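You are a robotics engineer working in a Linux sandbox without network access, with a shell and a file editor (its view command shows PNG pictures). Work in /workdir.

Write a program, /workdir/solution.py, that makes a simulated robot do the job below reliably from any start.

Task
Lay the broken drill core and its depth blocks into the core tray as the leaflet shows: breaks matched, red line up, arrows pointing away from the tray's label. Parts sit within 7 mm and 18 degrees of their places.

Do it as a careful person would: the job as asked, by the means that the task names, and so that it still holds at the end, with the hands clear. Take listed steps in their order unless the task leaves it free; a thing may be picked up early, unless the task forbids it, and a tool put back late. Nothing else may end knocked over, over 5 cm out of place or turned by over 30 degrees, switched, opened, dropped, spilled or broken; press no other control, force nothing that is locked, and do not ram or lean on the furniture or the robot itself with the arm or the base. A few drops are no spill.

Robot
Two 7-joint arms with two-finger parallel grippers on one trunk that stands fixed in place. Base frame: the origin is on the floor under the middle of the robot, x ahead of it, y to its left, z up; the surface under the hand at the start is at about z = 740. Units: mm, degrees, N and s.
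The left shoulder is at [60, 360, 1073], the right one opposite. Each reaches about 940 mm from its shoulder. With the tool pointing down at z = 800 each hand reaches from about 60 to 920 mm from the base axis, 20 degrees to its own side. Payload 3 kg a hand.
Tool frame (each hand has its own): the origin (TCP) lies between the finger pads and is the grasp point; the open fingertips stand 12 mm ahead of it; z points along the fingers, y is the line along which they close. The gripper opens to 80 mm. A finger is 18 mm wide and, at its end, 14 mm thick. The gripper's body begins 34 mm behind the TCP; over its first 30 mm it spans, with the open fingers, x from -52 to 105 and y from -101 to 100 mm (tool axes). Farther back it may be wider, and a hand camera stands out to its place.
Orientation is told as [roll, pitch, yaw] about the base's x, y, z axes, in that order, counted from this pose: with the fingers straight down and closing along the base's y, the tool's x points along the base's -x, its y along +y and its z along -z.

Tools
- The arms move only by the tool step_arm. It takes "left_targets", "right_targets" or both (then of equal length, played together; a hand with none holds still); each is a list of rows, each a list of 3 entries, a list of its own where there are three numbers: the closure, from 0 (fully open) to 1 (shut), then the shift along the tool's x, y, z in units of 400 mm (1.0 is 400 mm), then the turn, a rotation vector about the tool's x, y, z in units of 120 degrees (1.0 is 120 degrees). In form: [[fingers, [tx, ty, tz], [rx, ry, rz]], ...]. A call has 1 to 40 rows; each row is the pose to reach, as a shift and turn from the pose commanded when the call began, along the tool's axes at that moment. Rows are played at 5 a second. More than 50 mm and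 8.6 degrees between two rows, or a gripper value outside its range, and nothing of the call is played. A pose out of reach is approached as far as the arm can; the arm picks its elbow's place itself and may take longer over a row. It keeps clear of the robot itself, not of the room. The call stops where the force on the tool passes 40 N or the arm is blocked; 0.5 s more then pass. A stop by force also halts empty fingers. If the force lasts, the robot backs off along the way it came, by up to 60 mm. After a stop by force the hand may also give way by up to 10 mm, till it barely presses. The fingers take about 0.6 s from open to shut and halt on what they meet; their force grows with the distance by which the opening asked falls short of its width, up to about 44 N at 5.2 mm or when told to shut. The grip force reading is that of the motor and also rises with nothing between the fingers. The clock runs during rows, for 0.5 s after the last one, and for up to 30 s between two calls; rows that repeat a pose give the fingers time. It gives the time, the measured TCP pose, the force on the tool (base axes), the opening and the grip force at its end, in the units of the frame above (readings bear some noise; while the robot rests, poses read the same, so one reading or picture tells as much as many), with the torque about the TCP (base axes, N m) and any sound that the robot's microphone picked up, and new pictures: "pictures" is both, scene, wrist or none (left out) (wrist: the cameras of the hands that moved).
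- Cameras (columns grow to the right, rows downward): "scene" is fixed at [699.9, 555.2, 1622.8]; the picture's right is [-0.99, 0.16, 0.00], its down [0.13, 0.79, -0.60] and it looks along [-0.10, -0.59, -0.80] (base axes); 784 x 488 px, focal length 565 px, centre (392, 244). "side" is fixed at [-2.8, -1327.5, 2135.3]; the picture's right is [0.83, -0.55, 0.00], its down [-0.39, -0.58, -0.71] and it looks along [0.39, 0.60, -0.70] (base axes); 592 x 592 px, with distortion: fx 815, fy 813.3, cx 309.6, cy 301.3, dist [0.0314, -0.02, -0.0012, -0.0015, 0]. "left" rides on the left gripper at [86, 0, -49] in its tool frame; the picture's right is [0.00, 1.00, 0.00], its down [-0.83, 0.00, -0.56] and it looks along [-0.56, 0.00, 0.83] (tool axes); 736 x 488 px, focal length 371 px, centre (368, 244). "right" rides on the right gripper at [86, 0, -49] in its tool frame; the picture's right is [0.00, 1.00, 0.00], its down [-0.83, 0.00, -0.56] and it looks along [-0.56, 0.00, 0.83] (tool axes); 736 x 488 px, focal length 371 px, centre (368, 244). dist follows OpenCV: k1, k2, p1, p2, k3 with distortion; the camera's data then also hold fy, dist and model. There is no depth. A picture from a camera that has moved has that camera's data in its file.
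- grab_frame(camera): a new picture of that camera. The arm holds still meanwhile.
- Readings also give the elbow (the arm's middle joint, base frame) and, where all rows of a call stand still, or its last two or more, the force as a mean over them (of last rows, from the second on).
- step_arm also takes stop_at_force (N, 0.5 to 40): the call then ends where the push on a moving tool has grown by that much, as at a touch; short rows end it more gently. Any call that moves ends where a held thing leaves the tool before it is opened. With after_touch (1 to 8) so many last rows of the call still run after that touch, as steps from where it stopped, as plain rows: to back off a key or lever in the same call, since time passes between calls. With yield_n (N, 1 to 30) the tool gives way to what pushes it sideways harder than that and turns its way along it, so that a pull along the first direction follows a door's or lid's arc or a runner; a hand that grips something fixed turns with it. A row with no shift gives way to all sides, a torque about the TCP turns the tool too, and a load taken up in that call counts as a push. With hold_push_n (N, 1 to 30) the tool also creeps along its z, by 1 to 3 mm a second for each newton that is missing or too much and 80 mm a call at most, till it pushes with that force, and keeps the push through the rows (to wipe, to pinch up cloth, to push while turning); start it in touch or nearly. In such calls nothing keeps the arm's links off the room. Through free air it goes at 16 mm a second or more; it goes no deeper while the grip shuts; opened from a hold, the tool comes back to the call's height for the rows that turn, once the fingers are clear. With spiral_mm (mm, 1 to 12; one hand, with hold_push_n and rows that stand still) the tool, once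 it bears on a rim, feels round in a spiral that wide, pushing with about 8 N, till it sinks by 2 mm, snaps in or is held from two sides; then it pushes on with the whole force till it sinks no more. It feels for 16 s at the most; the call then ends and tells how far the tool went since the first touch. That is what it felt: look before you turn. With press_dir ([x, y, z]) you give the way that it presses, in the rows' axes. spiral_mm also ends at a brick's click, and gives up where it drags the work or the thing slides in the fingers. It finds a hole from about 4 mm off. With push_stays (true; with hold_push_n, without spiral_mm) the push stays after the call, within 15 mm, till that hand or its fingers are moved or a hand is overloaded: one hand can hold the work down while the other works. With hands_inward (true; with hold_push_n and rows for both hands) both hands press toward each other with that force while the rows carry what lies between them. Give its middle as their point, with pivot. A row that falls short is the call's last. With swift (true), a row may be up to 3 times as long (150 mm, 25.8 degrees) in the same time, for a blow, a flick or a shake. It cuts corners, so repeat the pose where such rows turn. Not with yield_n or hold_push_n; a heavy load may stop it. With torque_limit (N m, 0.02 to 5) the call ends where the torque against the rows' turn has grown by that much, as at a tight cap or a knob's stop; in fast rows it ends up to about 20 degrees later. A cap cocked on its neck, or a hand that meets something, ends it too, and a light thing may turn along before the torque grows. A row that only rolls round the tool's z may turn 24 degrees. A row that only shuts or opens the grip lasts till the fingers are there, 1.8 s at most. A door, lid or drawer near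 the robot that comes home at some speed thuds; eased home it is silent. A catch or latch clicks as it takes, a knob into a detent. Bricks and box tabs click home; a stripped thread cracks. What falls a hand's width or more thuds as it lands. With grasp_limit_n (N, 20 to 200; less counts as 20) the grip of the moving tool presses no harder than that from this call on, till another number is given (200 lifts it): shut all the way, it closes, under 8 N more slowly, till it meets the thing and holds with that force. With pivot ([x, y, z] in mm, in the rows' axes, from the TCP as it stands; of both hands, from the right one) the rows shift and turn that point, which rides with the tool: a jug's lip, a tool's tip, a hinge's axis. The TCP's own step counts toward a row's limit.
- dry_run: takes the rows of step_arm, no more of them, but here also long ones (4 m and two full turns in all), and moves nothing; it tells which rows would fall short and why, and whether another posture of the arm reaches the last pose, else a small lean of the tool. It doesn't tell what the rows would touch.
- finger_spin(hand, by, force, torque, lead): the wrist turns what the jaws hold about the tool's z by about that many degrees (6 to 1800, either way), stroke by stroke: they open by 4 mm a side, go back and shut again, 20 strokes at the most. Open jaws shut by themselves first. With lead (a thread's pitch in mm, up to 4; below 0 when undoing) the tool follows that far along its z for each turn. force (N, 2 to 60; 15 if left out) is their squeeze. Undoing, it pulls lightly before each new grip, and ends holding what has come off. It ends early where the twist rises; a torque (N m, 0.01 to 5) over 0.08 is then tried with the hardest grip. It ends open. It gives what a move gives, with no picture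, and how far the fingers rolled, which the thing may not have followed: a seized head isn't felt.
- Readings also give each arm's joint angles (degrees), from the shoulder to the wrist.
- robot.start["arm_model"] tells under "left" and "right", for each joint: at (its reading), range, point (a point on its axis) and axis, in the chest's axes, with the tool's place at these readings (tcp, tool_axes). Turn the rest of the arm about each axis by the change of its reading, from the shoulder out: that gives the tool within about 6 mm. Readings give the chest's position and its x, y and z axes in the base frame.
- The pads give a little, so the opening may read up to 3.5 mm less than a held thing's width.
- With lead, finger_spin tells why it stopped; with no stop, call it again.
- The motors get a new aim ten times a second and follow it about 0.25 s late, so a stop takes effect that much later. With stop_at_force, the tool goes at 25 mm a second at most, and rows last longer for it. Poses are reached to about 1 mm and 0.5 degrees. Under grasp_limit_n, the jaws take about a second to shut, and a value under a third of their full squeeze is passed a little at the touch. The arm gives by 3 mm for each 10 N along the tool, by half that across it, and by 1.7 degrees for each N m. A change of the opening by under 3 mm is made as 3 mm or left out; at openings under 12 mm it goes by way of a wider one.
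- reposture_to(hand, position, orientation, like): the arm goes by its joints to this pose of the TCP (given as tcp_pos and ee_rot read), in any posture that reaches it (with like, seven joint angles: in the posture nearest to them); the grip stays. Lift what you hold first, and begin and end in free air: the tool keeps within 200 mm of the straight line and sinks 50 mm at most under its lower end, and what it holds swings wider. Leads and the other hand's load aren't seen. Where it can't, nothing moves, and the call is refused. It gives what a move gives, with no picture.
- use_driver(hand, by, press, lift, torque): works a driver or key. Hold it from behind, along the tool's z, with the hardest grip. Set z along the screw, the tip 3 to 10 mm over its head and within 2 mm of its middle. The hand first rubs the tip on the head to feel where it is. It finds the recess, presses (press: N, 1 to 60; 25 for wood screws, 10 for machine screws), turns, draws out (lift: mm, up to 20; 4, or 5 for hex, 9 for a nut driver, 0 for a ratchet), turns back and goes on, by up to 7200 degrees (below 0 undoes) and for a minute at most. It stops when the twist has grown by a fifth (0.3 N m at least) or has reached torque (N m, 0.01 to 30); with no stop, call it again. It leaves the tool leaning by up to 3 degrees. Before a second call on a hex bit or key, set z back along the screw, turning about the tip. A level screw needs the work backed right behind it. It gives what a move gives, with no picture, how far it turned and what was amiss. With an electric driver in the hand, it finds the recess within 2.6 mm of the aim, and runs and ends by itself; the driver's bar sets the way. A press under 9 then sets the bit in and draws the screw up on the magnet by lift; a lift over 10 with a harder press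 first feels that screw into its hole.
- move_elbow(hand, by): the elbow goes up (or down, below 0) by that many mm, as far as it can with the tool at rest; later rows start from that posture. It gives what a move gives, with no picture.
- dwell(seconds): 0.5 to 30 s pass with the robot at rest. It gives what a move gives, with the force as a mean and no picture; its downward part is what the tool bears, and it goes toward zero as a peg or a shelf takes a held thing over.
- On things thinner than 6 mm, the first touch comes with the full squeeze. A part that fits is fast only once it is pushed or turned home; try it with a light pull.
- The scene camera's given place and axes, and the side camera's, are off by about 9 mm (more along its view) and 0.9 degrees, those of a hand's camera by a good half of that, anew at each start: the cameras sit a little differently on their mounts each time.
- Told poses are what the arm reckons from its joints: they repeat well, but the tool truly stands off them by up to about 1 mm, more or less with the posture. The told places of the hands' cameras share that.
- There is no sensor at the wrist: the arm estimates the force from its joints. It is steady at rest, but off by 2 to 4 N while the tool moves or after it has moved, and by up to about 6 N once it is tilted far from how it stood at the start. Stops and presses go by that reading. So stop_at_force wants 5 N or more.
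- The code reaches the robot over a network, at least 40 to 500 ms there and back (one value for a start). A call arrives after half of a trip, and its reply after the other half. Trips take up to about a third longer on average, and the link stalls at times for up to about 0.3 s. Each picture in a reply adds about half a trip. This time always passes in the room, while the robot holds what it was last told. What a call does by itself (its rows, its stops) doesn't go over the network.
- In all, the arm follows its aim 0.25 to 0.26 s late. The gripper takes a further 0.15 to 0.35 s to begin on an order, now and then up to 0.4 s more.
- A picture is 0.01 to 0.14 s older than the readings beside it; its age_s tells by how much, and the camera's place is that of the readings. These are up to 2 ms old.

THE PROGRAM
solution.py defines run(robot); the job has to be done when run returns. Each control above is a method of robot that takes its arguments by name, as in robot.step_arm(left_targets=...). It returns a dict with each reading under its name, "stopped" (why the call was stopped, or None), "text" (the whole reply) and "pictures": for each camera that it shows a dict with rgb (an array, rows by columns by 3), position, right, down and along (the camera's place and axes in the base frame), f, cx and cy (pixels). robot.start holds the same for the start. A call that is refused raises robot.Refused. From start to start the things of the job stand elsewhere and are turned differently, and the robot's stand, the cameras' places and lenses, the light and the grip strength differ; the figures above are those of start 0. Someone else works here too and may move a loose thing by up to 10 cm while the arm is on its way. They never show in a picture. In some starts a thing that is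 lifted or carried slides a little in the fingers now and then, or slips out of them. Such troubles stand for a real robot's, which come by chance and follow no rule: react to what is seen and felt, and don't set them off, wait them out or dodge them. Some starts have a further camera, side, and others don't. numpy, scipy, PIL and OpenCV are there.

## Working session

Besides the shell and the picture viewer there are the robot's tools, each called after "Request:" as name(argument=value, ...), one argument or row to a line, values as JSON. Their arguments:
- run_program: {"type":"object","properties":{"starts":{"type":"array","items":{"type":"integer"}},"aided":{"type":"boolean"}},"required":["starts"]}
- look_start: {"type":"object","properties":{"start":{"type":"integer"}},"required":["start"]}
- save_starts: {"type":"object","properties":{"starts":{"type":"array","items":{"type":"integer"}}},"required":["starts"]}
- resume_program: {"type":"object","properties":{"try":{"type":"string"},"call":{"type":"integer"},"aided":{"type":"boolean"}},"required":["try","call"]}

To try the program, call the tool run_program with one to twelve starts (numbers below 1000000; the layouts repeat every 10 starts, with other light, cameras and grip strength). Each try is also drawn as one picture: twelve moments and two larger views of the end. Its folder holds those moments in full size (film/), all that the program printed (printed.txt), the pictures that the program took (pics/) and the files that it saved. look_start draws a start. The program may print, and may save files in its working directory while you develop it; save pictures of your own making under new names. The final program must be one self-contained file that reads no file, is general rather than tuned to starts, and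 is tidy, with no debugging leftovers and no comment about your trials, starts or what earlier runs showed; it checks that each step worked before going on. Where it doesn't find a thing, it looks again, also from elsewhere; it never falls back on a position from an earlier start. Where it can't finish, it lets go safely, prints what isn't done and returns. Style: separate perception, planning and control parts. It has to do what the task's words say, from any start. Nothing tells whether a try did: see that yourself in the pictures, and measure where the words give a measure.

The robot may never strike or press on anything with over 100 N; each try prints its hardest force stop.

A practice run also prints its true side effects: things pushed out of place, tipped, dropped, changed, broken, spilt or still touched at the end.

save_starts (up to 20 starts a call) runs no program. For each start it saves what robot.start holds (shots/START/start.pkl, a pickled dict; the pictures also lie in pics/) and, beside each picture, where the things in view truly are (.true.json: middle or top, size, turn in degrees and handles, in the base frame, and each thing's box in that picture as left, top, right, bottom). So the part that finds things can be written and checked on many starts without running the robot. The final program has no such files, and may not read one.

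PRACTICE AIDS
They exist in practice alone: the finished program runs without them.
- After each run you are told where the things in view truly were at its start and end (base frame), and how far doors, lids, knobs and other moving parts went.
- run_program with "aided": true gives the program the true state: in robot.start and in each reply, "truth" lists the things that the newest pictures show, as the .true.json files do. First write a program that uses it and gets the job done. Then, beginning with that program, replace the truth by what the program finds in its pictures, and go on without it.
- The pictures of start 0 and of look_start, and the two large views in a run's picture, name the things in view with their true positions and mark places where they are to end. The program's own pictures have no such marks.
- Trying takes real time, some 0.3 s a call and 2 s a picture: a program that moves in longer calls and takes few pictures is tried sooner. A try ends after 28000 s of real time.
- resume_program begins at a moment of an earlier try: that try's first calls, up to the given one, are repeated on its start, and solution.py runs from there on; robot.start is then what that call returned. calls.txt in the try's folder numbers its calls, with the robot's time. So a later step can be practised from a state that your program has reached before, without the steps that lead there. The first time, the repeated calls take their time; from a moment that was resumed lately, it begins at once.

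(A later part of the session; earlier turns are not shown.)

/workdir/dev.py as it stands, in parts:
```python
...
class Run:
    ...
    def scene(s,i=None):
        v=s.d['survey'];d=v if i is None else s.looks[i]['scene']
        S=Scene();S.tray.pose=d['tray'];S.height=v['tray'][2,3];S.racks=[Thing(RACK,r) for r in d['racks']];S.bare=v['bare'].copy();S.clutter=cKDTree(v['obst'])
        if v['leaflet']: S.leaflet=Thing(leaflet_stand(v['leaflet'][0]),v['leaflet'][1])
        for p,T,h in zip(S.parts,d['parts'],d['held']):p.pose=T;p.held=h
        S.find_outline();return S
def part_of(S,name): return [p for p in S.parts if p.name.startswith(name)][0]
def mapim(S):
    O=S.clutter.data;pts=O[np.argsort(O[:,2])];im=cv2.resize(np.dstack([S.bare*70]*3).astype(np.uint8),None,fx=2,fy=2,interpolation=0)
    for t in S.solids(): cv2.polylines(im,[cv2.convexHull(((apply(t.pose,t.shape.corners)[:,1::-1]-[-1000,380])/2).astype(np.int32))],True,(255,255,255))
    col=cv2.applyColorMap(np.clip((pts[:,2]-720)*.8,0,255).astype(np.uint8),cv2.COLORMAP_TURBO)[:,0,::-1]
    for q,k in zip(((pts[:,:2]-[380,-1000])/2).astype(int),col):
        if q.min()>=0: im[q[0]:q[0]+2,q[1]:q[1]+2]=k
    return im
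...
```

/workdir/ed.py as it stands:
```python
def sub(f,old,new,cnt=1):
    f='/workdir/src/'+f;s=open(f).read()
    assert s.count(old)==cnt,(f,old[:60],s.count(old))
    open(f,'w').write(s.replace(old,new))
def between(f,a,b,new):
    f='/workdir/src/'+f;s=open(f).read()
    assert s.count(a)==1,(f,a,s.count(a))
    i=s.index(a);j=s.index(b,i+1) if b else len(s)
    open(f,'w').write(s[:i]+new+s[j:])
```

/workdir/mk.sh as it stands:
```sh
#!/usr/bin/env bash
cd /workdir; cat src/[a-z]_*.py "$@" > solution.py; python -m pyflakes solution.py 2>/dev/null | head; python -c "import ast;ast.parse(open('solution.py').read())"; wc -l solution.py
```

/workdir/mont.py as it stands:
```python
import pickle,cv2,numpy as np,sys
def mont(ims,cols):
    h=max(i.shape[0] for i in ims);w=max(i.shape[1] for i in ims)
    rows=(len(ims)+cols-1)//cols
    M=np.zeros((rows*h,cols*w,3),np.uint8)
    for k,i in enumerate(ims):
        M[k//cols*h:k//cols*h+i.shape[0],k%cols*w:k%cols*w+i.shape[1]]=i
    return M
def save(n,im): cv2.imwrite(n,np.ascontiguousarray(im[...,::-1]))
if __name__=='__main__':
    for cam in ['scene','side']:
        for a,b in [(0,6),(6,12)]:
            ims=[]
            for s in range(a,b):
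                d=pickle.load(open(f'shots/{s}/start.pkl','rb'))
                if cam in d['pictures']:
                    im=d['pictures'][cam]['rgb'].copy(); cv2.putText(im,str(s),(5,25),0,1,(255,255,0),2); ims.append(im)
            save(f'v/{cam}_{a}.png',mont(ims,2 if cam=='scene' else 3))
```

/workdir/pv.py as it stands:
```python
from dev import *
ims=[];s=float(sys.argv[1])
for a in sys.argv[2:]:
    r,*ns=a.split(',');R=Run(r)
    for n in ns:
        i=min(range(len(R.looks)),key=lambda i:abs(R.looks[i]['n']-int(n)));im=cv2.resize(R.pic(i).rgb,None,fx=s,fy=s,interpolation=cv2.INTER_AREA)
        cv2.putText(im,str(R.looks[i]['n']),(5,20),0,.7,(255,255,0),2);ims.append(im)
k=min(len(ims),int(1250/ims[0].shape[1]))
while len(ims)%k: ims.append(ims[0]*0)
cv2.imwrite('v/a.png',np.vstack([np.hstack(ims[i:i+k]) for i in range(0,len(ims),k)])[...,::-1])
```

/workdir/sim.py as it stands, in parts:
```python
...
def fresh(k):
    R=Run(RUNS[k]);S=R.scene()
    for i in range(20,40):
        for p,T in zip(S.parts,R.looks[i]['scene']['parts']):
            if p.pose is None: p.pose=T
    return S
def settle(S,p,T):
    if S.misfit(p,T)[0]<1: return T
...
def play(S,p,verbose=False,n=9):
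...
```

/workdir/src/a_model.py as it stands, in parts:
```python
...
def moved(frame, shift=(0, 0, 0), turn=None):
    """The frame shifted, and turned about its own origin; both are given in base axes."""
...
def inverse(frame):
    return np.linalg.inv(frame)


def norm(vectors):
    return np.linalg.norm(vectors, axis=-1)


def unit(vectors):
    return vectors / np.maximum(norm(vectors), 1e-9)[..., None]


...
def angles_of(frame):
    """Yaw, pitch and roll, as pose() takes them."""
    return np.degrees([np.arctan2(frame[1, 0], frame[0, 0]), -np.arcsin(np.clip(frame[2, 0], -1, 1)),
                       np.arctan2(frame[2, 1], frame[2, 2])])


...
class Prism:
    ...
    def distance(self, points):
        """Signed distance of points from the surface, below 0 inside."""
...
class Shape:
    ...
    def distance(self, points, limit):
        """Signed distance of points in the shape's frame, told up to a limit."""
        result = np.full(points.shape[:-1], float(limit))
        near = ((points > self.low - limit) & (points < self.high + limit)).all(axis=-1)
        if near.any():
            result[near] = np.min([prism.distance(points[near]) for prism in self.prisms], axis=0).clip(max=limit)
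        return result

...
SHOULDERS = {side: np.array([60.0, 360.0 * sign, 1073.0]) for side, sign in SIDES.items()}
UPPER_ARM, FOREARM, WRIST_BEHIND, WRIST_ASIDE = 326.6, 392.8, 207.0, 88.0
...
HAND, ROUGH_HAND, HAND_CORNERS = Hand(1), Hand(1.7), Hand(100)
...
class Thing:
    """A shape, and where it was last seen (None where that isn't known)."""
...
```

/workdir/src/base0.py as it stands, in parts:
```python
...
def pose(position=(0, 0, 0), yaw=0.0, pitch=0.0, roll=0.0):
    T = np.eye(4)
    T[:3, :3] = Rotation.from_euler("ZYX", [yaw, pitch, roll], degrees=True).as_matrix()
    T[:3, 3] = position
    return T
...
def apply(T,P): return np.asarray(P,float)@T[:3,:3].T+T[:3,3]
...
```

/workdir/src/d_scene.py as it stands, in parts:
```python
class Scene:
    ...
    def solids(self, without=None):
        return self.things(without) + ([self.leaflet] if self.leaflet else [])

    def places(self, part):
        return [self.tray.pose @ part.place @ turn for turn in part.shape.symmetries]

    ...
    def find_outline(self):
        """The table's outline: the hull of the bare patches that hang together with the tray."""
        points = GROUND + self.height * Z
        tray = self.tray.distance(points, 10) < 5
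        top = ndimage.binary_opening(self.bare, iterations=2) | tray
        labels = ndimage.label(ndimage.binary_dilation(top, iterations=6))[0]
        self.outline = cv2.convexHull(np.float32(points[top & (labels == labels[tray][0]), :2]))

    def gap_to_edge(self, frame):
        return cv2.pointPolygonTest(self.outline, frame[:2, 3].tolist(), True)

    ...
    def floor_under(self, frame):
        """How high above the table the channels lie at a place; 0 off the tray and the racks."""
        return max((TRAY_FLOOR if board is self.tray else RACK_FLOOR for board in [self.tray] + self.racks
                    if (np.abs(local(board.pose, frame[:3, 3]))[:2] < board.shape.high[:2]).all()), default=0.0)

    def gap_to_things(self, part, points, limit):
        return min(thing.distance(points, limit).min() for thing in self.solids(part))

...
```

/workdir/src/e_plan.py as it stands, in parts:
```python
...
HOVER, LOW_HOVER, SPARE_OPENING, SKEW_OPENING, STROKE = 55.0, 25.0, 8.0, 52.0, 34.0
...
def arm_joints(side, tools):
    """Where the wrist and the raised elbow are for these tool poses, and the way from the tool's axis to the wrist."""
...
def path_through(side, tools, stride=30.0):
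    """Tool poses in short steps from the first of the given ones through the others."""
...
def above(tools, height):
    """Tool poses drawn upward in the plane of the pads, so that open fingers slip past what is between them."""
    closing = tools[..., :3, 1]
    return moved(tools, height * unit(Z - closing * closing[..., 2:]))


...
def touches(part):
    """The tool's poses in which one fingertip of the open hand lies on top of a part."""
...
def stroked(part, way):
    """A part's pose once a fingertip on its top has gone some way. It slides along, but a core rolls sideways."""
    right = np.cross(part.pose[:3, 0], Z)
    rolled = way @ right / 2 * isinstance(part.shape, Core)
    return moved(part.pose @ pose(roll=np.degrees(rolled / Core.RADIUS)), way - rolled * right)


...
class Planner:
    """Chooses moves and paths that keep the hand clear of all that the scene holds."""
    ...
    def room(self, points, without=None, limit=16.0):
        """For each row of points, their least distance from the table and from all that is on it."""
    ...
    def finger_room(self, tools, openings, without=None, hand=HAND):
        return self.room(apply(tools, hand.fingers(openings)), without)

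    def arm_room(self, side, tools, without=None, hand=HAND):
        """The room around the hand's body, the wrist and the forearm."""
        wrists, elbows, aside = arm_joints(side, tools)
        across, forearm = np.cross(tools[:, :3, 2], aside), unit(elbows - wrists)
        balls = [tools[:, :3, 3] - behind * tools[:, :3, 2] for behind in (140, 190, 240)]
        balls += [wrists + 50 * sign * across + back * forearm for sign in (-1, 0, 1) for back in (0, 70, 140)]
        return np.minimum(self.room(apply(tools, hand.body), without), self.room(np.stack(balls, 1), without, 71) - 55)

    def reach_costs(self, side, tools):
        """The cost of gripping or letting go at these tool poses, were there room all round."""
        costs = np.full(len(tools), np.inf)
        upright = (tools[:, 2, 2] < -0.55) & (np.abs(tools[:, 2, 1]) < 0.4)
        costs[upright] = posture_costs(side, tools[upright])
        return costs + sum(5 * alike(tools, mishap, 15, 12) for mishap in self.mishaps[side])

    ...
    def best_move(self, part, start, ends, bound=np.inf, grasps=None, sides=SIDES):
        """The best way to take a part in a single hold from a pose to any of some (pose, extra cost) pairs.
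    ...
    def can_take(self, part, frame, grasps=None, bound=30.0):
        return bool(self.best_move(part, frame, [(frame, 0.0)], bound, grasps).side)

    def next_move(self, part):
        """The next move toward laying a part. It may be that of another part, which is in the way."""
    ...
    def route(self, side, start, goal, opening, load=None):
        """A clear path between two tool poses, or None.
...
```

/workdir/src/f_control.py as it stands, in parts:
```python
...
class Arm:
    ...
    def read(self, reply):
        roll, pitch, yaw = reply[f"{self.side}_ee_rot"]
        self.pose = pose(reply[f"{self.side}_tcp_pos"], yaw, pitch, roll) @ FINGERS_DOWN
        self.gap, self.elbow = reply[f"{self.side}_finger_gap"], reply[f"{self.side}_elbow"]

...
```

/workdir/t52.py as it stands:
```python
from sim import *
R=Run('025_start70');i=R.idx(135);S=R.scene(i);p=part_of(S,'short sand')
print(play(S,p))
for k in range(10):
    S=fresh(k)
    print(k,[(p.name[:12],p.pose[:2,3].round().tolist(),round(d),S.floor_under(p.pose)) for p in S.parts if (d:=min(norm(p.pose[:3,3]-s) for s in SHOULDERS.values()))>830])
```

```bash
cd /workdir && cat > t53.py <<'E'
# the other person's moves, offline
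from sim import *
rng=np.random.default_rng(int(sys.argv[1]));mode=sys.argv[2];n=bad=0
for k in range(10):
    S0=fresh(k)
    D=[min(norm(p.pose[:3,3]-s) for s in SHOULDERS.values()) for p in S0.parts]
    idx=[i for i,p in enumerate(S0.parts) if (D[i]>840)==(mode=='far') and not S0.floor_under(p.pose)]
    for i in idx*int(sys.argv[3]):
        S=fresh(k);p=S.parts[i]
        for q in S.parts[:i]: q.pose=S.places(q)[0]
        for _ in range(200):
            a=rng.uniform(0,2*np.pi);w=rng.uniform(50,100)*np.array([np.cos(a),np.sin(a),0])
            right=np.cross(p.pose[:3,0],Z)
            T=moved(p.pose@pose(roll=18*round(np.degrees(w@right/18)/18)*isinstance(p.shape,Core)),w)
            if S.gap_to_edge(T)>30 and all(S.gap_to_things(p,apply(moved(T,-f*w),p.shape.skin),5)>1 and Planner(S).room(apply(moved(T,-f*w+9*Z),p.shape.skin)[None],p)[0]>0 for f in (0,.3,.6)): break
        else: continue
        p.pose=T;ok,s,dt=play(S,p,n=14);bad+=not ok;n+=1
        print(k,i,p.name[:12],T[:3,3].round(),angles_of(T).round(),'d%.0f'%min(norm(T[:3,3]-s) for s in SHOULDERS.values()),'OK' if ok else 'FAIL',s,'%.0fs'%dt,flush=True)
print('bad',bad,'of',n)
E
(python t53.py 1 far 3 > o1.txt 2>&1 &  python t53.py 1 near 1 > o2.txt 2>&1 & wait); tail -1 o1.txt o2.txt
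```

```text
tail: option used in invalid context -- 1
```

```bash
cd /workdir && grep -v " OK " o1.txt | cut -c1-200; echo; grep -v " OK " o2.txt | cut -c1-260; echo; grep "roll" o1.txt | grep OK | cut -c1-200 | head -50
```

```text
0 7 short marl p [ 967. -543.  758.] [-38.   0.  54.] d978 FAIL NONE 1s
1 2 long laterit [987. 174. 758.] [165.  -0.   0.] d996 FAIL NONE 1s
1 11 short basalt [ 999. -349.  758.] [  82.   -0. -129.] d990 FAIL NONE 1s
1 3 short sandst [973. 236. 758.] [ 99.   0. 146.] d974 FAIL NONE 1s
3 1 short lateri [ 983. -536.  759.] [-172.   -0.  -19.] d991 FAIL NONE 1s
3 13 short granit [978. 193. 759.] [-78.  -0. 178.] d985 FAIL NONE 1s
3 13 short granit [980. 211. 759.] [-78.  -0. 160.] d983 FAIL NONE 1s
3 1 short lateri [ 972. -544.  759.] [-172.   -0.  -37.] d982 FAIL NONE 1s
3 13 short granit [962. 139. 759.] [ -78.   -0. -110.] d980 FAIL NONE 1s
5 2 long laterit [950.  72. 758.] [19.  0. 90.] d987 FAIL NONE 1s
5 9 short limest [972. 171. 758.] [  58.    0. -125.] d983 FAIL NONE 1s
5 2 long laterit [970. 119. 758.] [ 19.   0. -36.] d992 FAIL *l8(552,-324 t0) NONE 2s
6 1 short lateri [ 985. -450.  758.] [  47.   -0. -161.] d981 FAIL NONE 1s
8 6 long marl pi [958. 251. 758.] [-91.  -0.  91.] d958 FAIL NONE 1s
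8 6 long marl pi [970. 287. 758.] [-91.  -0.  55.] d966 FAIL NONE 1s
9 12 long basalt  [987. 297. 758.] [ -88.   -0. -130.] d981 FAIL NONE 1s
bad 16 of 69

bad 0 of 88

0 13 short granit [866. 153. 758.] [ 178.   -0. -162.] d889 OK roll l52(866,170 t108) roll l35(867,187 t54) roll l18(867,204 t1) l18(540,-12 t0) r1 2s
0 3 short sandst [904. 158. 758.] [  43.    0. -143.] d924 OK roll l69(893,171 t163) roll l52(881,183 t109) roll l35(870,195 t55) roll l18(858,208 t1) l19(540,-12 t0) r4 5s
0 7 short marl p [ 858. -635.  758.] [-38.   0. 144.] d901 OK r119(552,-348 t108) r78(552,-348 t72) roll r18(552,-331 t18) r1 13s
0 13 short granit [894.  10. 758.] [178.  -0. 108.] d958 OK roll l22(895,27 t162) l138(540,-12 t126) roll l35(540,-29 t72) roll l18(540,-46 t18) r2 5s
0 3 short sandst [918. 273. 758.] [ 43.   0. -17.] d918 OK roll l24(893,250 t17) l26(540,-12 t0) r4 6s
0 7 short marl p [ 925. -559.  758.] [-38.   0. 180.] d942 OK roll r36(915,-572 t126) roll r19(904,-586 t72) r84(552,-348 t72) roll r18(552,-331 t18) r1 6s
0 13 short granit [893.  23. 758.] [178.  -0. 162.] d952 OK l133(540,-12 t126) roll l35(540,-29 t72) roll l18(540,-46 t18) r2 4s
1 3 short sandst [970. 379. 758.] [  99.    0. -160.] d964 OK roll l59(954,377 t146) roll l38(937,374 t92) L54(604,-168 t90) roll l35(604,-151 t36) r24(604,-168 t0) r4 7s
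1 2 long laterit [967. 245. 758.] [ 165.   -0. -144.] d967 OK *l11(604,-168 t0) roll l25(935,254 t144) l118(624,-56 t108) l80(596,364 t72) roll l18(596,381 t18) l23(588,180 t0) r8 12s
1 11 short basalt [ 950. -430.  758.] [ 82.  -0. 105.] d946 OK roll r58(933,-428 t51) R37(604,-168 t54) roll l18(604,-185 t0) l1 3s
1 2 long laterit [965. 193. 758.] [165.  -0.  54.] d973 OK *l11(604,-168 t0) roll l34(932,202 t54) l49(572,-48 t18) r12 4s
2 3 short sandst [898. 217. 759.] [-175.   -0.  108.] d907 OK roll l86(897,234 t162) roll l69(895,251 t144) roll l52(894,268 t89) roll l35(892,285 t35) l23(532,-124 t0) r4 2s
2 9 short limest [936. 351. 759.] [-53.   0. 160.] d931 OK roll l69(923,340 t146) roll l52(909,330 t92) roll l35(896,320 t38) l29(532,192 t18) r1 2s
2 3 short sandst [918. 214. 759.] [-175.   -0.   90.] d925 OK l68(544,308 t54) roll l18(544,325 t0) r8 5s
2 9 short limest [862. 421. 759.] [ -53.    0. -146.] d864 OK roll l52(849,411 t92) roll l35(835,401 t38) l43(532,192 t36) r8 9s
2 3 short sandst [920. 164. 759.] [-175.   -0.  -72.] d937 OK roll l19(919,181 t18) l39(532,-124 t18) r4 4s
2 9 short limest [853. 298. 759.] [-53.   0. 124.] d855 OK roll l35(866,309 t70) roll l18(880,319 t16) l16(532,192 t0) r0 5s
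3 1 short lateri [ 933. -452.  759.] [-172.   -0.  -73.] d932 OK roll r21(930,-435 t19) r35(592,48 t0) r6 4s
4 2 long laterit [888. 199. 758.] [-124.   -0.  143.] d901 OK l109(548,284 t108) roll l35(548,301 t54) roll l18(548,318 t0) r7 7s
4 7 short marl p [ 930. -442.  757.] [  82.    1. -144.] d930 OK R82(552,56 t144) roll l69(552,39 t162) roll l52(552,22 t108) roll l35(552,5 t54) roll l18(552,-12 t0) r1 2s
4 2 long laterit [865. 327. 758.] [-124.   -0.   71.] d865 OK roll l18(879,317 t17) l14 1s
4 7 short marl p [ 871. -551.  757.] [82.  1. 90.] d891 OK r97(548,284 t90) roll l35(548,267 t36) l17(552,56 t0) r0 4s
4 2 long laterit [868. 345. 758.] [-124.   -0.  107.] d867 OK roll l35(882,336 t53) roll l18(896,326 t1) l20(548,232 t0) r4 5s
4 7 short marl p [ 939. -454.  757.] [  82.    1. -108.] d939 OK roll r87(922,-452 t162) roll r69(905,-450 t144) roll r52(889,-447 t90) roll r36(872,-445 t36) r42(552,56 t36) r8 3s
5 7 short marl p [ 875. -696.  758.] [ 94.   0. -53.] d936 OK roll r20(873,-662 t53) r32(552,-272 t18) r1 2s
5 7 short marl p [ 928. -589.  758.] [ 94.   0. 127.] d951 OK roll r56(911,-590 t73) roll r36(894,-592 t19) roll r18(891,-558 t19) r31(552,-272 t18) r1 5s
5 9 short limest [933. 152. 758.] [ 58.   0. 163.] d951 OK roll l38(919,161 t109) L77(552,-324 t108) roll l35(552,-307 t54) roll l18(552,-290 t0) r0 3s
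5 2 long laterit [889.  30. 758.] [ 19.   0. 144.] d946 OK l153(552,-324 t144) roll r52(552,-307 t90) roll l35(552,-290 t36) r20(552,-324 t0) r4 6s
5 7 short marl p [ 945. -566.  758.] [  94.    0. -161.] d962 OK roll r64(928,-567 t145) roll r37(911,-568 t91) roll r19(894,-570 t37) r50(552,-272 t36) r9 6s
5 9 short limest [914. 268. 758.] [ 58.   0. -89.] d915 OK l74(552,-272 t54) roll l18(552,-289 t0) r0 4s
6 1 short lateri [ 954. -444.  758.] [ 47.  -0. 127.] d952 OK roll r22(931,-469 t127) r133(544,308 t126) l95(544,308 t90) roll l35(556,296 t36) l22(576,-224 t0) r4 13s
7 7 short marl p [ 920. -573.  758.] [ -83.    0. -127.] d940 OK roll r37(916,-539 t127) roll r36(899,-541 t72) roll r18(882,-543 t18) r28(568,-200 t18) r1 4s
7 9 short limest [912. 333. 758.] [  88.    0. -178.] d909 OK roll l52(895,334 t128) roll l35(878,334 t74) roll l18(861,335 t20) l19(568,-200 t0) r0 2s
7 7 short marl p [ 941. -464.  758.] [-83.   0. 143.] d941 OK roll r71(924,-466 t162) roll r52(907,-468 t108) roll r35(890,-470 t54) roll r18(873,-472 t0) r6 1s
7 9 short limest [758. 316. 758.] [88.  0. 56.] d767 OK roll l103(775,315 t110) roll l86(792,315 t164) roll l69(809,314 t142) roll l52(826,313 t87) roll l35(843,313 t33) l16(568,-200 t0) r0 3s
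7 9 short limest [872. 269. 758.] [88.  0. 56.] d876 OK roll l18(855,270 t2) l16(568,-200 t0) r0 6s
8 7 short marl p [ 921. -481.  758.] [  88.   -0. -107.] d925 OK roll r38(904,-480 t161) R97(536,-44 t162) roll l52(536,-61 t108) roll l35(536,-78 t54) roll l18(536,-95 t0) r2 3s
8 6 long marl pi [949. 233. 758.] [-91.  -0. 109.] d952 OK roll l60(932,234 t163) roll l38(915,234 t143) roll l19(898,234 t89) l95(544,24 t90) roll l35(544,41 t36) l8 6s
8 7 short marl p [ 826. -339.  758.] [ 88.  -0. -71.] d828 OK roll r18(843,-339 t17) r3 0s
8 7 short marl p [ 925. -474.  758.] [  88.   -0. -107.] d928 OK roll r88(908,-474 t161) roll r70(891,-473 t145) roll r52(874,-473 t91) roll r35(857,-472 t37) r29(544,24 t18) l1 2s
9 12 long basalt  [963. 328. 758.] [-88.  -0. -58.] d957 OK roll l56(946,327 t4) roll l37(929,327 t50) roll l18(912,326 t105) l79(540,248 t72) roll l18(540,265 t18) l2 8s
9 13 short granit [924. 181. 758.] [178.  -0. -36.] d937 OK roll l23(891,182 t36) l59(536,-248 t36) r10 7s
9 7 short marl p [ 909. -376.  758.] [-109.   -0.   90.] d905 OK r66(532,-252 t54) roll l18(532,-269 t0) r0 4s
9 13 short granit [911. 261. 758.] [ 178.   -0. -144.] d913 OK roll l52(912,278 t90) roll l35(912,295 t36) l17 1s
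9 13 short granit [844. 258. 758.] [ 178.   -0. -162.] d851 OK roll l52(844,275 t108) roll l35(845,292 t54) roll l18(846,309 t0) l2 1s
```

```bash
cd /workdir && cat > t54.py <<'E'
from sim import *
for k,i,T in ((8,6,pose((958,251,758),-91,0,91)),(8,6,pose((970,287,758),-91,0,55)),(1,3,pose((973,236,758),99,0,146)),(0,7,pose((967,-543,758),-38,0,54))):
    S=fresh(k);p=S.parts[i];P=Planner(S)
    for q in S.parts[:i]: q.pose=S.places(q)[0]
    p.pose=T;T[2,3]=S.height+18
    g=touches(p);t=p.pose@g.tools;side='left' if T[1,3]>0 else 'right'
    c=g.costs+P.reach_costs(side,t);ok=np.isfinite(c);print(k,ok.sum(),S.gap_to_edge(T))
    w,e,a=arm_joints(side,t);sl=UPPER_ARM+FOREARM-norm(w-SHOULDERS[side]);print(' max slack',sl.max())
    if ok.any():
        fr=P.finger_room(t[ok],g.openings[ok],p,HAND_CORNERS);ar=P.arm_room(side,t[ok],p,HAND_CORNERS)
        m=np.minimum(fr-0.8,ar-2);kk=np.argsort(-m)[:5];print(fr[kk],ar[kk])
    for way in apply(pose(yaw=angles_of(p.pose)[0]), STROKE * np.array([Y, -Y, X, -X])):
        ends = np.array([stroked(p, count * way) for count in range(1, 7)])
        print(way,P.room(apply(ends, p.shape.skin) + 4 * Z, p),[round(S.gap_to_edge(e)) for e in ends],[int(P.can_take(p,e)) for e in ends])
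E
python t54.py
```

```text
8 122 78.0
 max slack 17.283790799381904
[ 6.8  6.8  6.8 16.   6.8] [8.14 9.68 7.9  5.76 5.57]
[33.99 -0.59  0.  ] [4.13 4.45 4.35 4.08 4.   4.11] [61, 44, 27, 10, -7, -24] [0, 0, 0, 0, 0, 0]
[-33.99   0.59   0.  ] [ 4.07  4.32  4.49 -2.51 -8.79 -8.14] [95, 112, 129, 146, 163, 180] [0, 0, 0, 1, 1, 1]
[ -0.59 -33.99   0.  ] [  4.    -6.57 -30.73 -37.43 -37.43 -37.43] [79, 79, 80, 80, 81, 82] [0, 0, 0, 0, 0, 0]
[ 0.59 33.99  0.  ] [4. 4. 4. 4. 4. 4.] [77, 77, 76, 76, 75, 50] [0, 0, 0, 0, 0, 0]
8 19 66.0
 max slack 9.012346641913837
[ 1.61  6.73 -1.32  6.73 -4.67] [ 5.8   1.3   0.05 -1.05 -1.28]
[33.99 -0.59  0.  ] [4.   4.13 4.44 4.36 4.08 4.  ] [49, 32, 15, -2, -19, -36] [0, 0, 0, 0, 0, 0]
[-33.99   0.59   0.  ] [ 4.32  4.48  4.15 -2.2  -7.77 -7.18] [83, 100, 117, 134, 151, 168] [0, 0, 0, 0, 0, 1]
[ -0.59 -33.99   0.  ] [  4.07   4.07  -7.21 -32.32 -32.32 -32.32] [67, 67, 68, 68, 69, 70] [0, 0, 0, 0, 0, 0]
[ 0.59 33.99  0.  ] [ 4.07  4.07  4.07  4.07  3.27 -9.24] [65, 65, 64, 64, 47, 14] [0, 0, 0, 0, 0, 0]
1 0 63.0
 max slack 4.175427633925324
[-33.58  -5.32   0.  ] [ 4.01  4.17  4.51  4.3   4.06 -6.75] [80, 97, 113, 130, 147, 164] [0, 0, 0, 1, 0, 0]
[33.58  5.32  0.  ] [4.27 4.55 4.19 4.02 4.03 4.24] [46, 29, 13, -4, -21, -38] [0, 0, 0, 0, 0, 0]
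[-5.32 33.58  0.  ] [4.04 4.04 4.04 4.04 4.04 4.04] [68, 74, 79, 84, 90, 75] [0, 0, 0, 0, 0, 0]
[  5.32 -33.58   0.  ] [  4.04  -2.45 -35.64 -39.96 -39.96 -38.37] [58, 52, 47, 42, 36, 31] [0, 0, 0, 0, 0, 0]
0 6 69.0
 max slack 9.277406591639988
[  6.75   6.75 -32.48   6.75   6.75] [-30.65 -30.65 -19.81 -35.02 -35.02]
[20.93 26.79  0.  ] [ 4.    0.33 -7.75 -4.98 -8.84  4.  ] [59, 48, 38, 27, 17, 6] [0, 0, 0, 0, 0, 0]
[-20.93 -26.79   0.  ] [4.39 4.41 4.11 4.   4.08 4.35] [79, 90, 100, 111, 121, 132] [0, 0, 0, 0, 1, 1]
[ 26.79 -20.93   0.  ] [4.1 4.1 4.1 4.1 4.1 4.1] [42, 15, -11, -38, -65, -92] [0, 0, 0, 0, 0, 0]
[-26.79  20.93   0.  ] [  4.1  -14.76 -29.2  -29.32 -22.87  -5.47] [96, 123, 149, 176, 203, 230] [0, 0, 0, 0, 0, 1]
```

```bash
cd /workdir && grep -n "route False" -B4 -A8 runs/025_start69/log.txt | cut -c1-190; cat > t55.py <<'E'
from sim import *
def show(P,side,start,goal,opening,load=None):
    def via(tool,pull,rise):
        level = tool[2, 3] if load is None else max(start[2, 3], goal[2, 3])
        inward = unit((SHOULDERS[side] - tool[:3, 3]) * [1, 1, 0])
        return moved(tool, (level + rise - tool[2, 3]) * Z + pull * inward)
    print(P.route(side,start,goal,opening,load) is not None)
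    for rise,a,b in ((80,0,0),(150,160,160),(45,260,260)):
        path=path_through(side,[start,via(start,a,rise),via(goal,b,rise),goal],30)
        print(rise,a,b,'\n arm',P.arm_room(side,path,hand=ROUGH_HAND).round().astype(int),'\n fing',P.finger_room(path,opening,hand=ROUGH_HAND).round().astype(int))
        if load is not None: print(' load',P.room(apply(path,load)).round().astype(int))
R=Run('025_start69');i=R.idx(177);S=R.scene(i+1);P=Planner(S);p=part_of(S,'short marl');m=P.next_move(p);print(m.cost)
show(P,'right',R.looks[i]['tool'],above(p.pose@m.grasp,HOVER),44)
print(P.arm_room('right',above(p.pose@m.grasp,HOVER)[None],p),P.arm_room('right',above(p.pose@m.grasp,HOVER)[None]))
R=Run('025_start66');i=R.idx(131);S=R.scene(i);P=Planner(S);p=part_of(S,'long lat')
S0=R.scene(i-1);p0=part_of(S0,'long lat');m=Planner(S0).next_move(p0);print(m.cost,m.end[:3,3])
show(P,'left',R.looks[i]['tool'],moved(m.end@m.grasp,25*Z),36,apply(inverse(m.grasp),p.shape.skin))
E
python t55.py
```

```text
100-173   402    measure short marl piece [ 950.  -345.2  758.3][-108.9   -0.    -0.1]  scores [10.6 10.6 10.6]
101-177   412    measure short marl piece [ 920.6 -327.2  758.3][-139.6    0.     0.5]  scores [ 0.5  0.   4.2 10.1 10.1]
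102-177   412   SEARCHED short marl piece True
103-177   412   plan short marl piece right 14.3 squar open 44 lift 2.6 GOAL 0.2s
104:177   412   route False 0.9s [ 866.3 -363.1  821.7] yaw 98 tilt 20 lean -18 -> [ 907.8 -330.6  822.9] yaw -134 tilt 50 lean 5
105-179   420   SEARCHED short marl piece True
106-179   420   plan short marl piece right 19.3 squar open 44 lift 2.6 GOAL 0.9s
107-182   428    measure short marl piece [ 920.7 -328.2  758.3][-139.6   -0.     0.2]  scores [10.3 10.2 10.2]
108-182   428   refined short marl piece right 18.7 squar open 44 lift 2.6 GOAL 0.1s
109-184   434    grip r 0 gap 35.8 [ 911.6 -335.8  768.7] yaw -134 tilt 50 lean 5 F [-0.7  0.8  2.4]
110-188   442    hold [-0.5  0.4 -0.2][ 0.5  1.9 -0.7] 
111-188   442    tray True [715.  -59.9 740.3][-90.  -0.   0.]
112-190   449    grip r 44 gap 43.8 [713.3 -55.1 774.9] yaw -87 tilt 48 lean 4 F [-0.8  1.2  0.8]
infTraceback (most recent call last):
  File "/workdir/t55.py", line 13, in <module>
    show(P,'right',R.looks[i]['tool'],above(p.pose@m.grasp,HOVER),44)
                                            ~~~~~~^~~~~~~~
ValueError: matmul: Input operand 1 does not have enough dimensions (has 0, gufunc core with signature (n?,k),(k,m?)->(n?,m?) requires 1)
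```

```bash
cd /workdir && python - <<'E'
s=open('dev.py').read()
s=s.replace("        S.find_outline();return S","""        for a,b in zip(s.looks[:(i or 0)],s.looks[1:]):
            for p,A,B in zip(S.parts,a['scene']['parts'],b['scene']['parts']):
                if A is None and B is not None: S.clutter=cKDTree(S.clutter.data[Thing(p.shape,B).distance(S.clutter.data,30)>25])
        S.find_outline();return S""")
open('dev.py','w').write(s)
s=open('sim.py').read()
s=s.replace("    return S\ndef settle","    for p in S.parts: S.clutter=cKDTree(S.clutter.data[p.distance(S.clutter.data,30)>25])\n    return S\ndef settle")
open('sim.py','w').write(s)
E
python t55.py; python t54.py 2>&1 | head -14
```

```text
14.279496948168028
True
80 0 0 
 arm [16 16 16 16 16 16 16 16 16 16 16 16 16 16 16 16 16 16 16 16 16 16 16 16 16 16 16 16 16 16 16 16 16 16 16 16 16 16 16 16 16  9] 
 fing [16 16 16 16 16 16 16 16 16 16 16 16 16 16 16 16 16 16 16 16 16 16 16 16 16 16 16 16 16 16 16 16 16 16 16 16 16 16 16 10  9  9]
150 160 160 
 arm [16 16 16 16 16 16 16 16 16 16 16 16 16 16 16 16 16 16 16 16 16 16 16 16 16 16 16 16 16 16 16 16 16 16 16 16 16 16 16 16 16 16 16 16 16 16 16 16 16 16 16  9] 
 fing [16 16 16 16 16 16 16 16 16 16 16 16 16 16 16 16 16 16 16 16 16 16 16 16 16 16 16 16 16 16 16 16 16 16 16 16 16 16 16 16 16 16 16 16 16 16 16 16 16 16 11  9]
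45 260 260 
 arm [16 16 16 16 16 16 16 16 16 16 16 16 16 16 16 16 16 16 16 16 16 16 16 16 16 16 16 16 16 16 16 16 16 16 16 16 16 16 16 16 16 16 16 16 16 16 16 16 16 16 16 16 16 16 16 16
 16 16 16 16 16 16 16 16 16 16 16 16 16 11  3  4  6  8  4  9 15 16 16 13  9] 
 fing [16 16 16 16 16 16 16 16 16 16 16 16 16 16 16 16 16 16 16 16 16 16 16 16 16 16 16 16 16 16 16 16 16 16 16 16 16 16 16 16 16 16 16 16 16 16 16 16 16 16 16 16 16 16 16 16
 16 16 16 16 16 16 16 16 16 16 16 16 16 16 16 16 16 16 16 16 16 16 13 11  9]
[9.28] [9.28]
126.98498767529219 [552.   316.   757.71]
True
80 0 0 
 arm [16 16 16 16 16 16 16 16 16 16] 
 fing [ 2 16 16 16 16 16 16 16 16 16]
 load [-7  2 16 16 16 16 16 16 16 16]
150 160 160 
 arm [16 16 16 16 16 16 16 16 16 16 16 16 16 16 16 16 16 16 16] 
 fing [ 2 13 16 16 16 16 16 16 16 16 16 16 16 16 16 16 16 16 16]
 load [-7 -5  7 16 16 16 16 16 16 16 16 16 16 16 16 16 16 16 16]
45 260 260 
 arm [16 16 16 16 16 16 16 16 16 16 16 16 16 16 16 16 16 16 16 16 16] 
 fing [ 2  6  7 16 16 16 16 16 16 16 16 16 16 16 16 16 16 16 16 16 16]
 load [-7 -6 -3 -5  1 16 16 16 16 16 16 16 16 16 16 16 16 16 16 16 16]
8 122 78.0
 max slack 17.283790799381904
[16. 16. 16. 16. 16.] [16. 16. 16. 16. 16.]
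[33.99 -0.59  0.  ] [4.13 4.45 4.35 4.08 4.   4.11] [61, 44, 27, 10, -7, -24] [0, 0, 0, 0, 0, 0]
[-33.99   0.59   0.  ] [4.07 4.32 4.49 4.15 4.01 4.05] [95, 112, 129, 146, 163, 180] [0, 0, 1, 1, 1, 1]
[ -0.59 -33.99   0.  ] [  4.    -6.57 -30.73 -37.43 -37.43 -37.43] [79, 79, 80, 80, 81, 82] [0, 0, 0, 0, 0, 0]
[ 0.59 33.99  0.  ] [4. 4. 4. 4. 4. 4.] [77, 77, 76, 76, 75, 50] [0, 0, 0, 0, 0, 0]
8 19 66.0
 max slack 9.012346641913837
[6.73 6.73 6.73 6.73 6.73] [ 8.89  9.32 16.   16.   16.  ]
[33.99 -0.59  0.  ] [4.   4.13 4.44 4.36 4.08 4.  ] [49, 32, 15, -2, -19, -36] [0, 0, 0, 0, 0, 0]
[-33.99   0.59   0.  ] [4.32 4.48 4.15 4.01 4.05 4.29] [83, 100, 117, 134, 151, 168] [0, 0, 0, 1, 1, 1]
[ -0.59 -33.99   0.  ] [  4.07   4.07  -7.21 -32.32 -32.32 -32.32] [67, 67, 68, 68, 69, 70] [0, 0, 0, 0, 0, 0]
[ 0.59 33.99  0.  ] [ 4.07  4.07  4.07  4.07  3.27 -9.24] [65, 65, 64, 64, 47, 14] [0, 0, 0, 0, 0, 0]
```

```bash
cd /workdir && cat > t56.py <<'E'
from sim import *
R=Run('025_start66');i=R.idx(131);S=R.scene(i);P=Planner(S)
O=S.clutter.data;t=R.looks[i]['tool'][:3,3];k=norm(O-t)<90;print(t,k.sum());print(O[k][:40])
for q in S.solids(): 
    if q.distance(t[None],100)[0]<70: print(getattr(q,'name','board'),q.pose[:3,3],angles_of(q.pose))
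im=mapim(R.scene(i-1));cv2.imwrite('v/b.png',im[::-1,::-1,::-1])
E
python t56.py; python pv.py .55 025_start66,121,131 ; grep -n "^1[23][0-9] " runs/025_start66/log.txt | cut -c1-180
```

```text
[584.1 371.9 791.8] 465
[[504. 408. 780.]
 [504. 408. 784.]
 [504. 412. 784.]
 [508. 408. 776.]
 [508. 408. 780.]
 [508. 412. 780.]
 [508. 412. 784.]
 [508. 412. 788.]
 [508. 416. 788.]
 [512. 408. 776.]
 [512. 412. 776.]
 [512. 412. 780.]
 [512. 420. 788.]
 [512. 420. 792.]
 [512. 424. 792.]
 [512. 424. 796.]
 [516. 412. 772.]
 [516. 412. 784.]
 [516. 416. 772.]
 [516. 420. 784.]
 [516. 420. 788.]
 [516. 420. 792.]
 [516. 420. 796.]
 [516. 424. 792.]
 [516. 424. 796.]
 [516. 428. 792.]
 [516. 428. 796.]
 [520. 416. 772.]
 [520. 416. 776.]
 [520. 416. 780.]
 [520. 416. 784.]
 [520. 416. 788.]
 [520. 416. 796.]
 [520. 420. 784.]
 [520. 420. 788.]
 [520. 420. 796.]
 [520. 424. 792.]
 [520. 424. 796.]
 [520. 424. 800.]
 [520. 428. 792.]]
58:121   270    measure long laterite piece None  scores [0. 0. 0.]
59:121   270   SEARCHED long laterite piece True
60:121   270   plan long laterite piece left 128.0 squar open 44 lift 0.0 REST [556.  336.  757.7][-90.  -0. 126.] 5.8s
61:127   291    measure long laterite piece [582.1 374.1 757.6][ 41.9  -0.  159.1]  scores [9.3 9.3 8.3]
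62:129   297    grip l 0 gap 35.9 [584.5 371.6 766.8] yaw -142 tilt 22 lean -20 F [-2.5  1.1  2.2]
63:130   299   route False 1.4s [584.1 371.9 791.8] yaw -142 tilt 22 lean -20 -> [558.  336.  791.1] yaw 92 tilt 17 lean 14
64:131   299    hold [ 0.5 -0.1  0.3][-0.3 -0.   2.4] 
65:131   299    tray True [ 714.6 -159.6  739.7][-90.  -0.   0.]
66:131   299   route False 1.2s [584.1 371.9 791.8] yaw -142 tilt 22 lean -20 -> [558.6 336.6 791.2] yaw 93 tilt 19 lean 16
67:132   299    hold [-0.  -0.1  0.2][0.3 0.3 1.1] 
68:132   299    tray True [ 714.6 -159.6  739.7][-90.  -0.   0.]
69:132   299   release long laterite piece left 66.3 squar open 44 lift 0.0 REST [608.  344.  757.7][180.  -0. 126.] 0.1s
70:136   312    hold [-0.4 -0.2 -0.7][0.3 0.9 2.6] 
71:136   312    tray True [ 714.6 -159.6  739.7][-90.  -0.   0.]
72:139   318    grip l 44 gap 43.9 [608.3 340.8 766.7] yaw 3 tilt 22 lean 20 F [-2.7  2.2  2.3]
```

View /workdir/v/a.png

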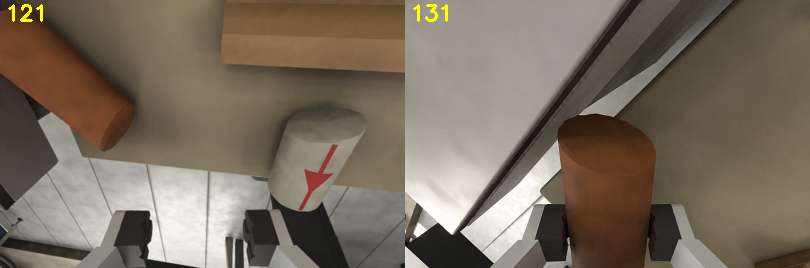

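```bash
cd /workdir && python - <<'E'
from ed import *
between('e_plan.py','        margin, grasps = min(scene.gap_to_edge','    def can_take(','''        margin, grasps = min(scene.gap_to_edge(part.pose) - 12, 90), touches(part)
        for way in apply(pose(yaw=angles_of(part.pose)[0]), STROKE * np.array([Y, -Y, X, -X])):
            for count in range(1, 7):
                end = stroked(part, count * way)
                if scene.gap_to_edge(end) < margin or self.room(apply(end[None], part.shape.skin) + 4 * Z, part) < 2:
                    break
                if suits(end):
                    ends = [(moved(part.pose, 0.85 * way), count * STROKE / 2)]
                    move = self.best_move(part, part.pose, ends, best.cost, grasps)
                    best = move if move.side else best
                    break
        return best

''')
E
awk 'length>120' src/[a-z]_*.py; python t52.py | head -1; (python t53.py 1 far 3 > o1.txt 2>&1 &  python sim.py 5 table 3 > o2.txt 2>&1 & wait); grep -v " OK " o1.txt | cut -c1-200; echo; grep -v " OK " o2.txt | cut -c1-260; grep roll o2.txt
```

```text
(np.True_, 'roll l21(917,222 t91) l71(544,-20 t54) l29(544,32 t18) r4', 10.189121007919312)
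0 7 short marl p [ 967. -543.  758.] [-38.   0.  54.] d978 FAIL NONE 1s
1 2 long laterit [987. 174. 758.] [165.  -0.   0.] d996 FAIL NONE 1s
1 11 short basalt [ 999. -349.  758.] [  82.   -0. -129.] d990 FAIL NONE 1s
1 3 short sandst [973. 236. 758.] [ 99.   0. 146.] d974 FAIL NONE 1s
3 1 short lateri [ 983. -536.  759.] [-172.   -0.  -19.] d991 FAIL NONE 1s
3 13 short granit [978. 193. 759.] [-78.  -0. 178.] d985 FAIL NONE 1s
3 13 short granit [980. 211. 759.] [-78.  -0. 160.] d983 FAIL NONE 1s
3 1 short lateri [ 972. -544.  759.] [-172.   -0.  -37.] d982 FAIL NONE 1s
3 13 short granit [962. 139. 759.] [ -78.   -0. -110.] d980 FAIL NONE 1s
5 2 long laterit [943.  63. 758.] [ 19.   0. 108.] d983 FAIL NONE 1s
5 9 short limest [967. 239. 758.] [ 58.   0. 109.] d968 FAIL NONE 1s
7 7 short marl p [ 966. -515.  758.] [-83.   0.  71.] d972 FAIL NONE 1s
bad 12 of 72

bad 0
```

```bash
cd /workdir && ./mk.sh src/debug.py
```

```text
1976 solution.py
```

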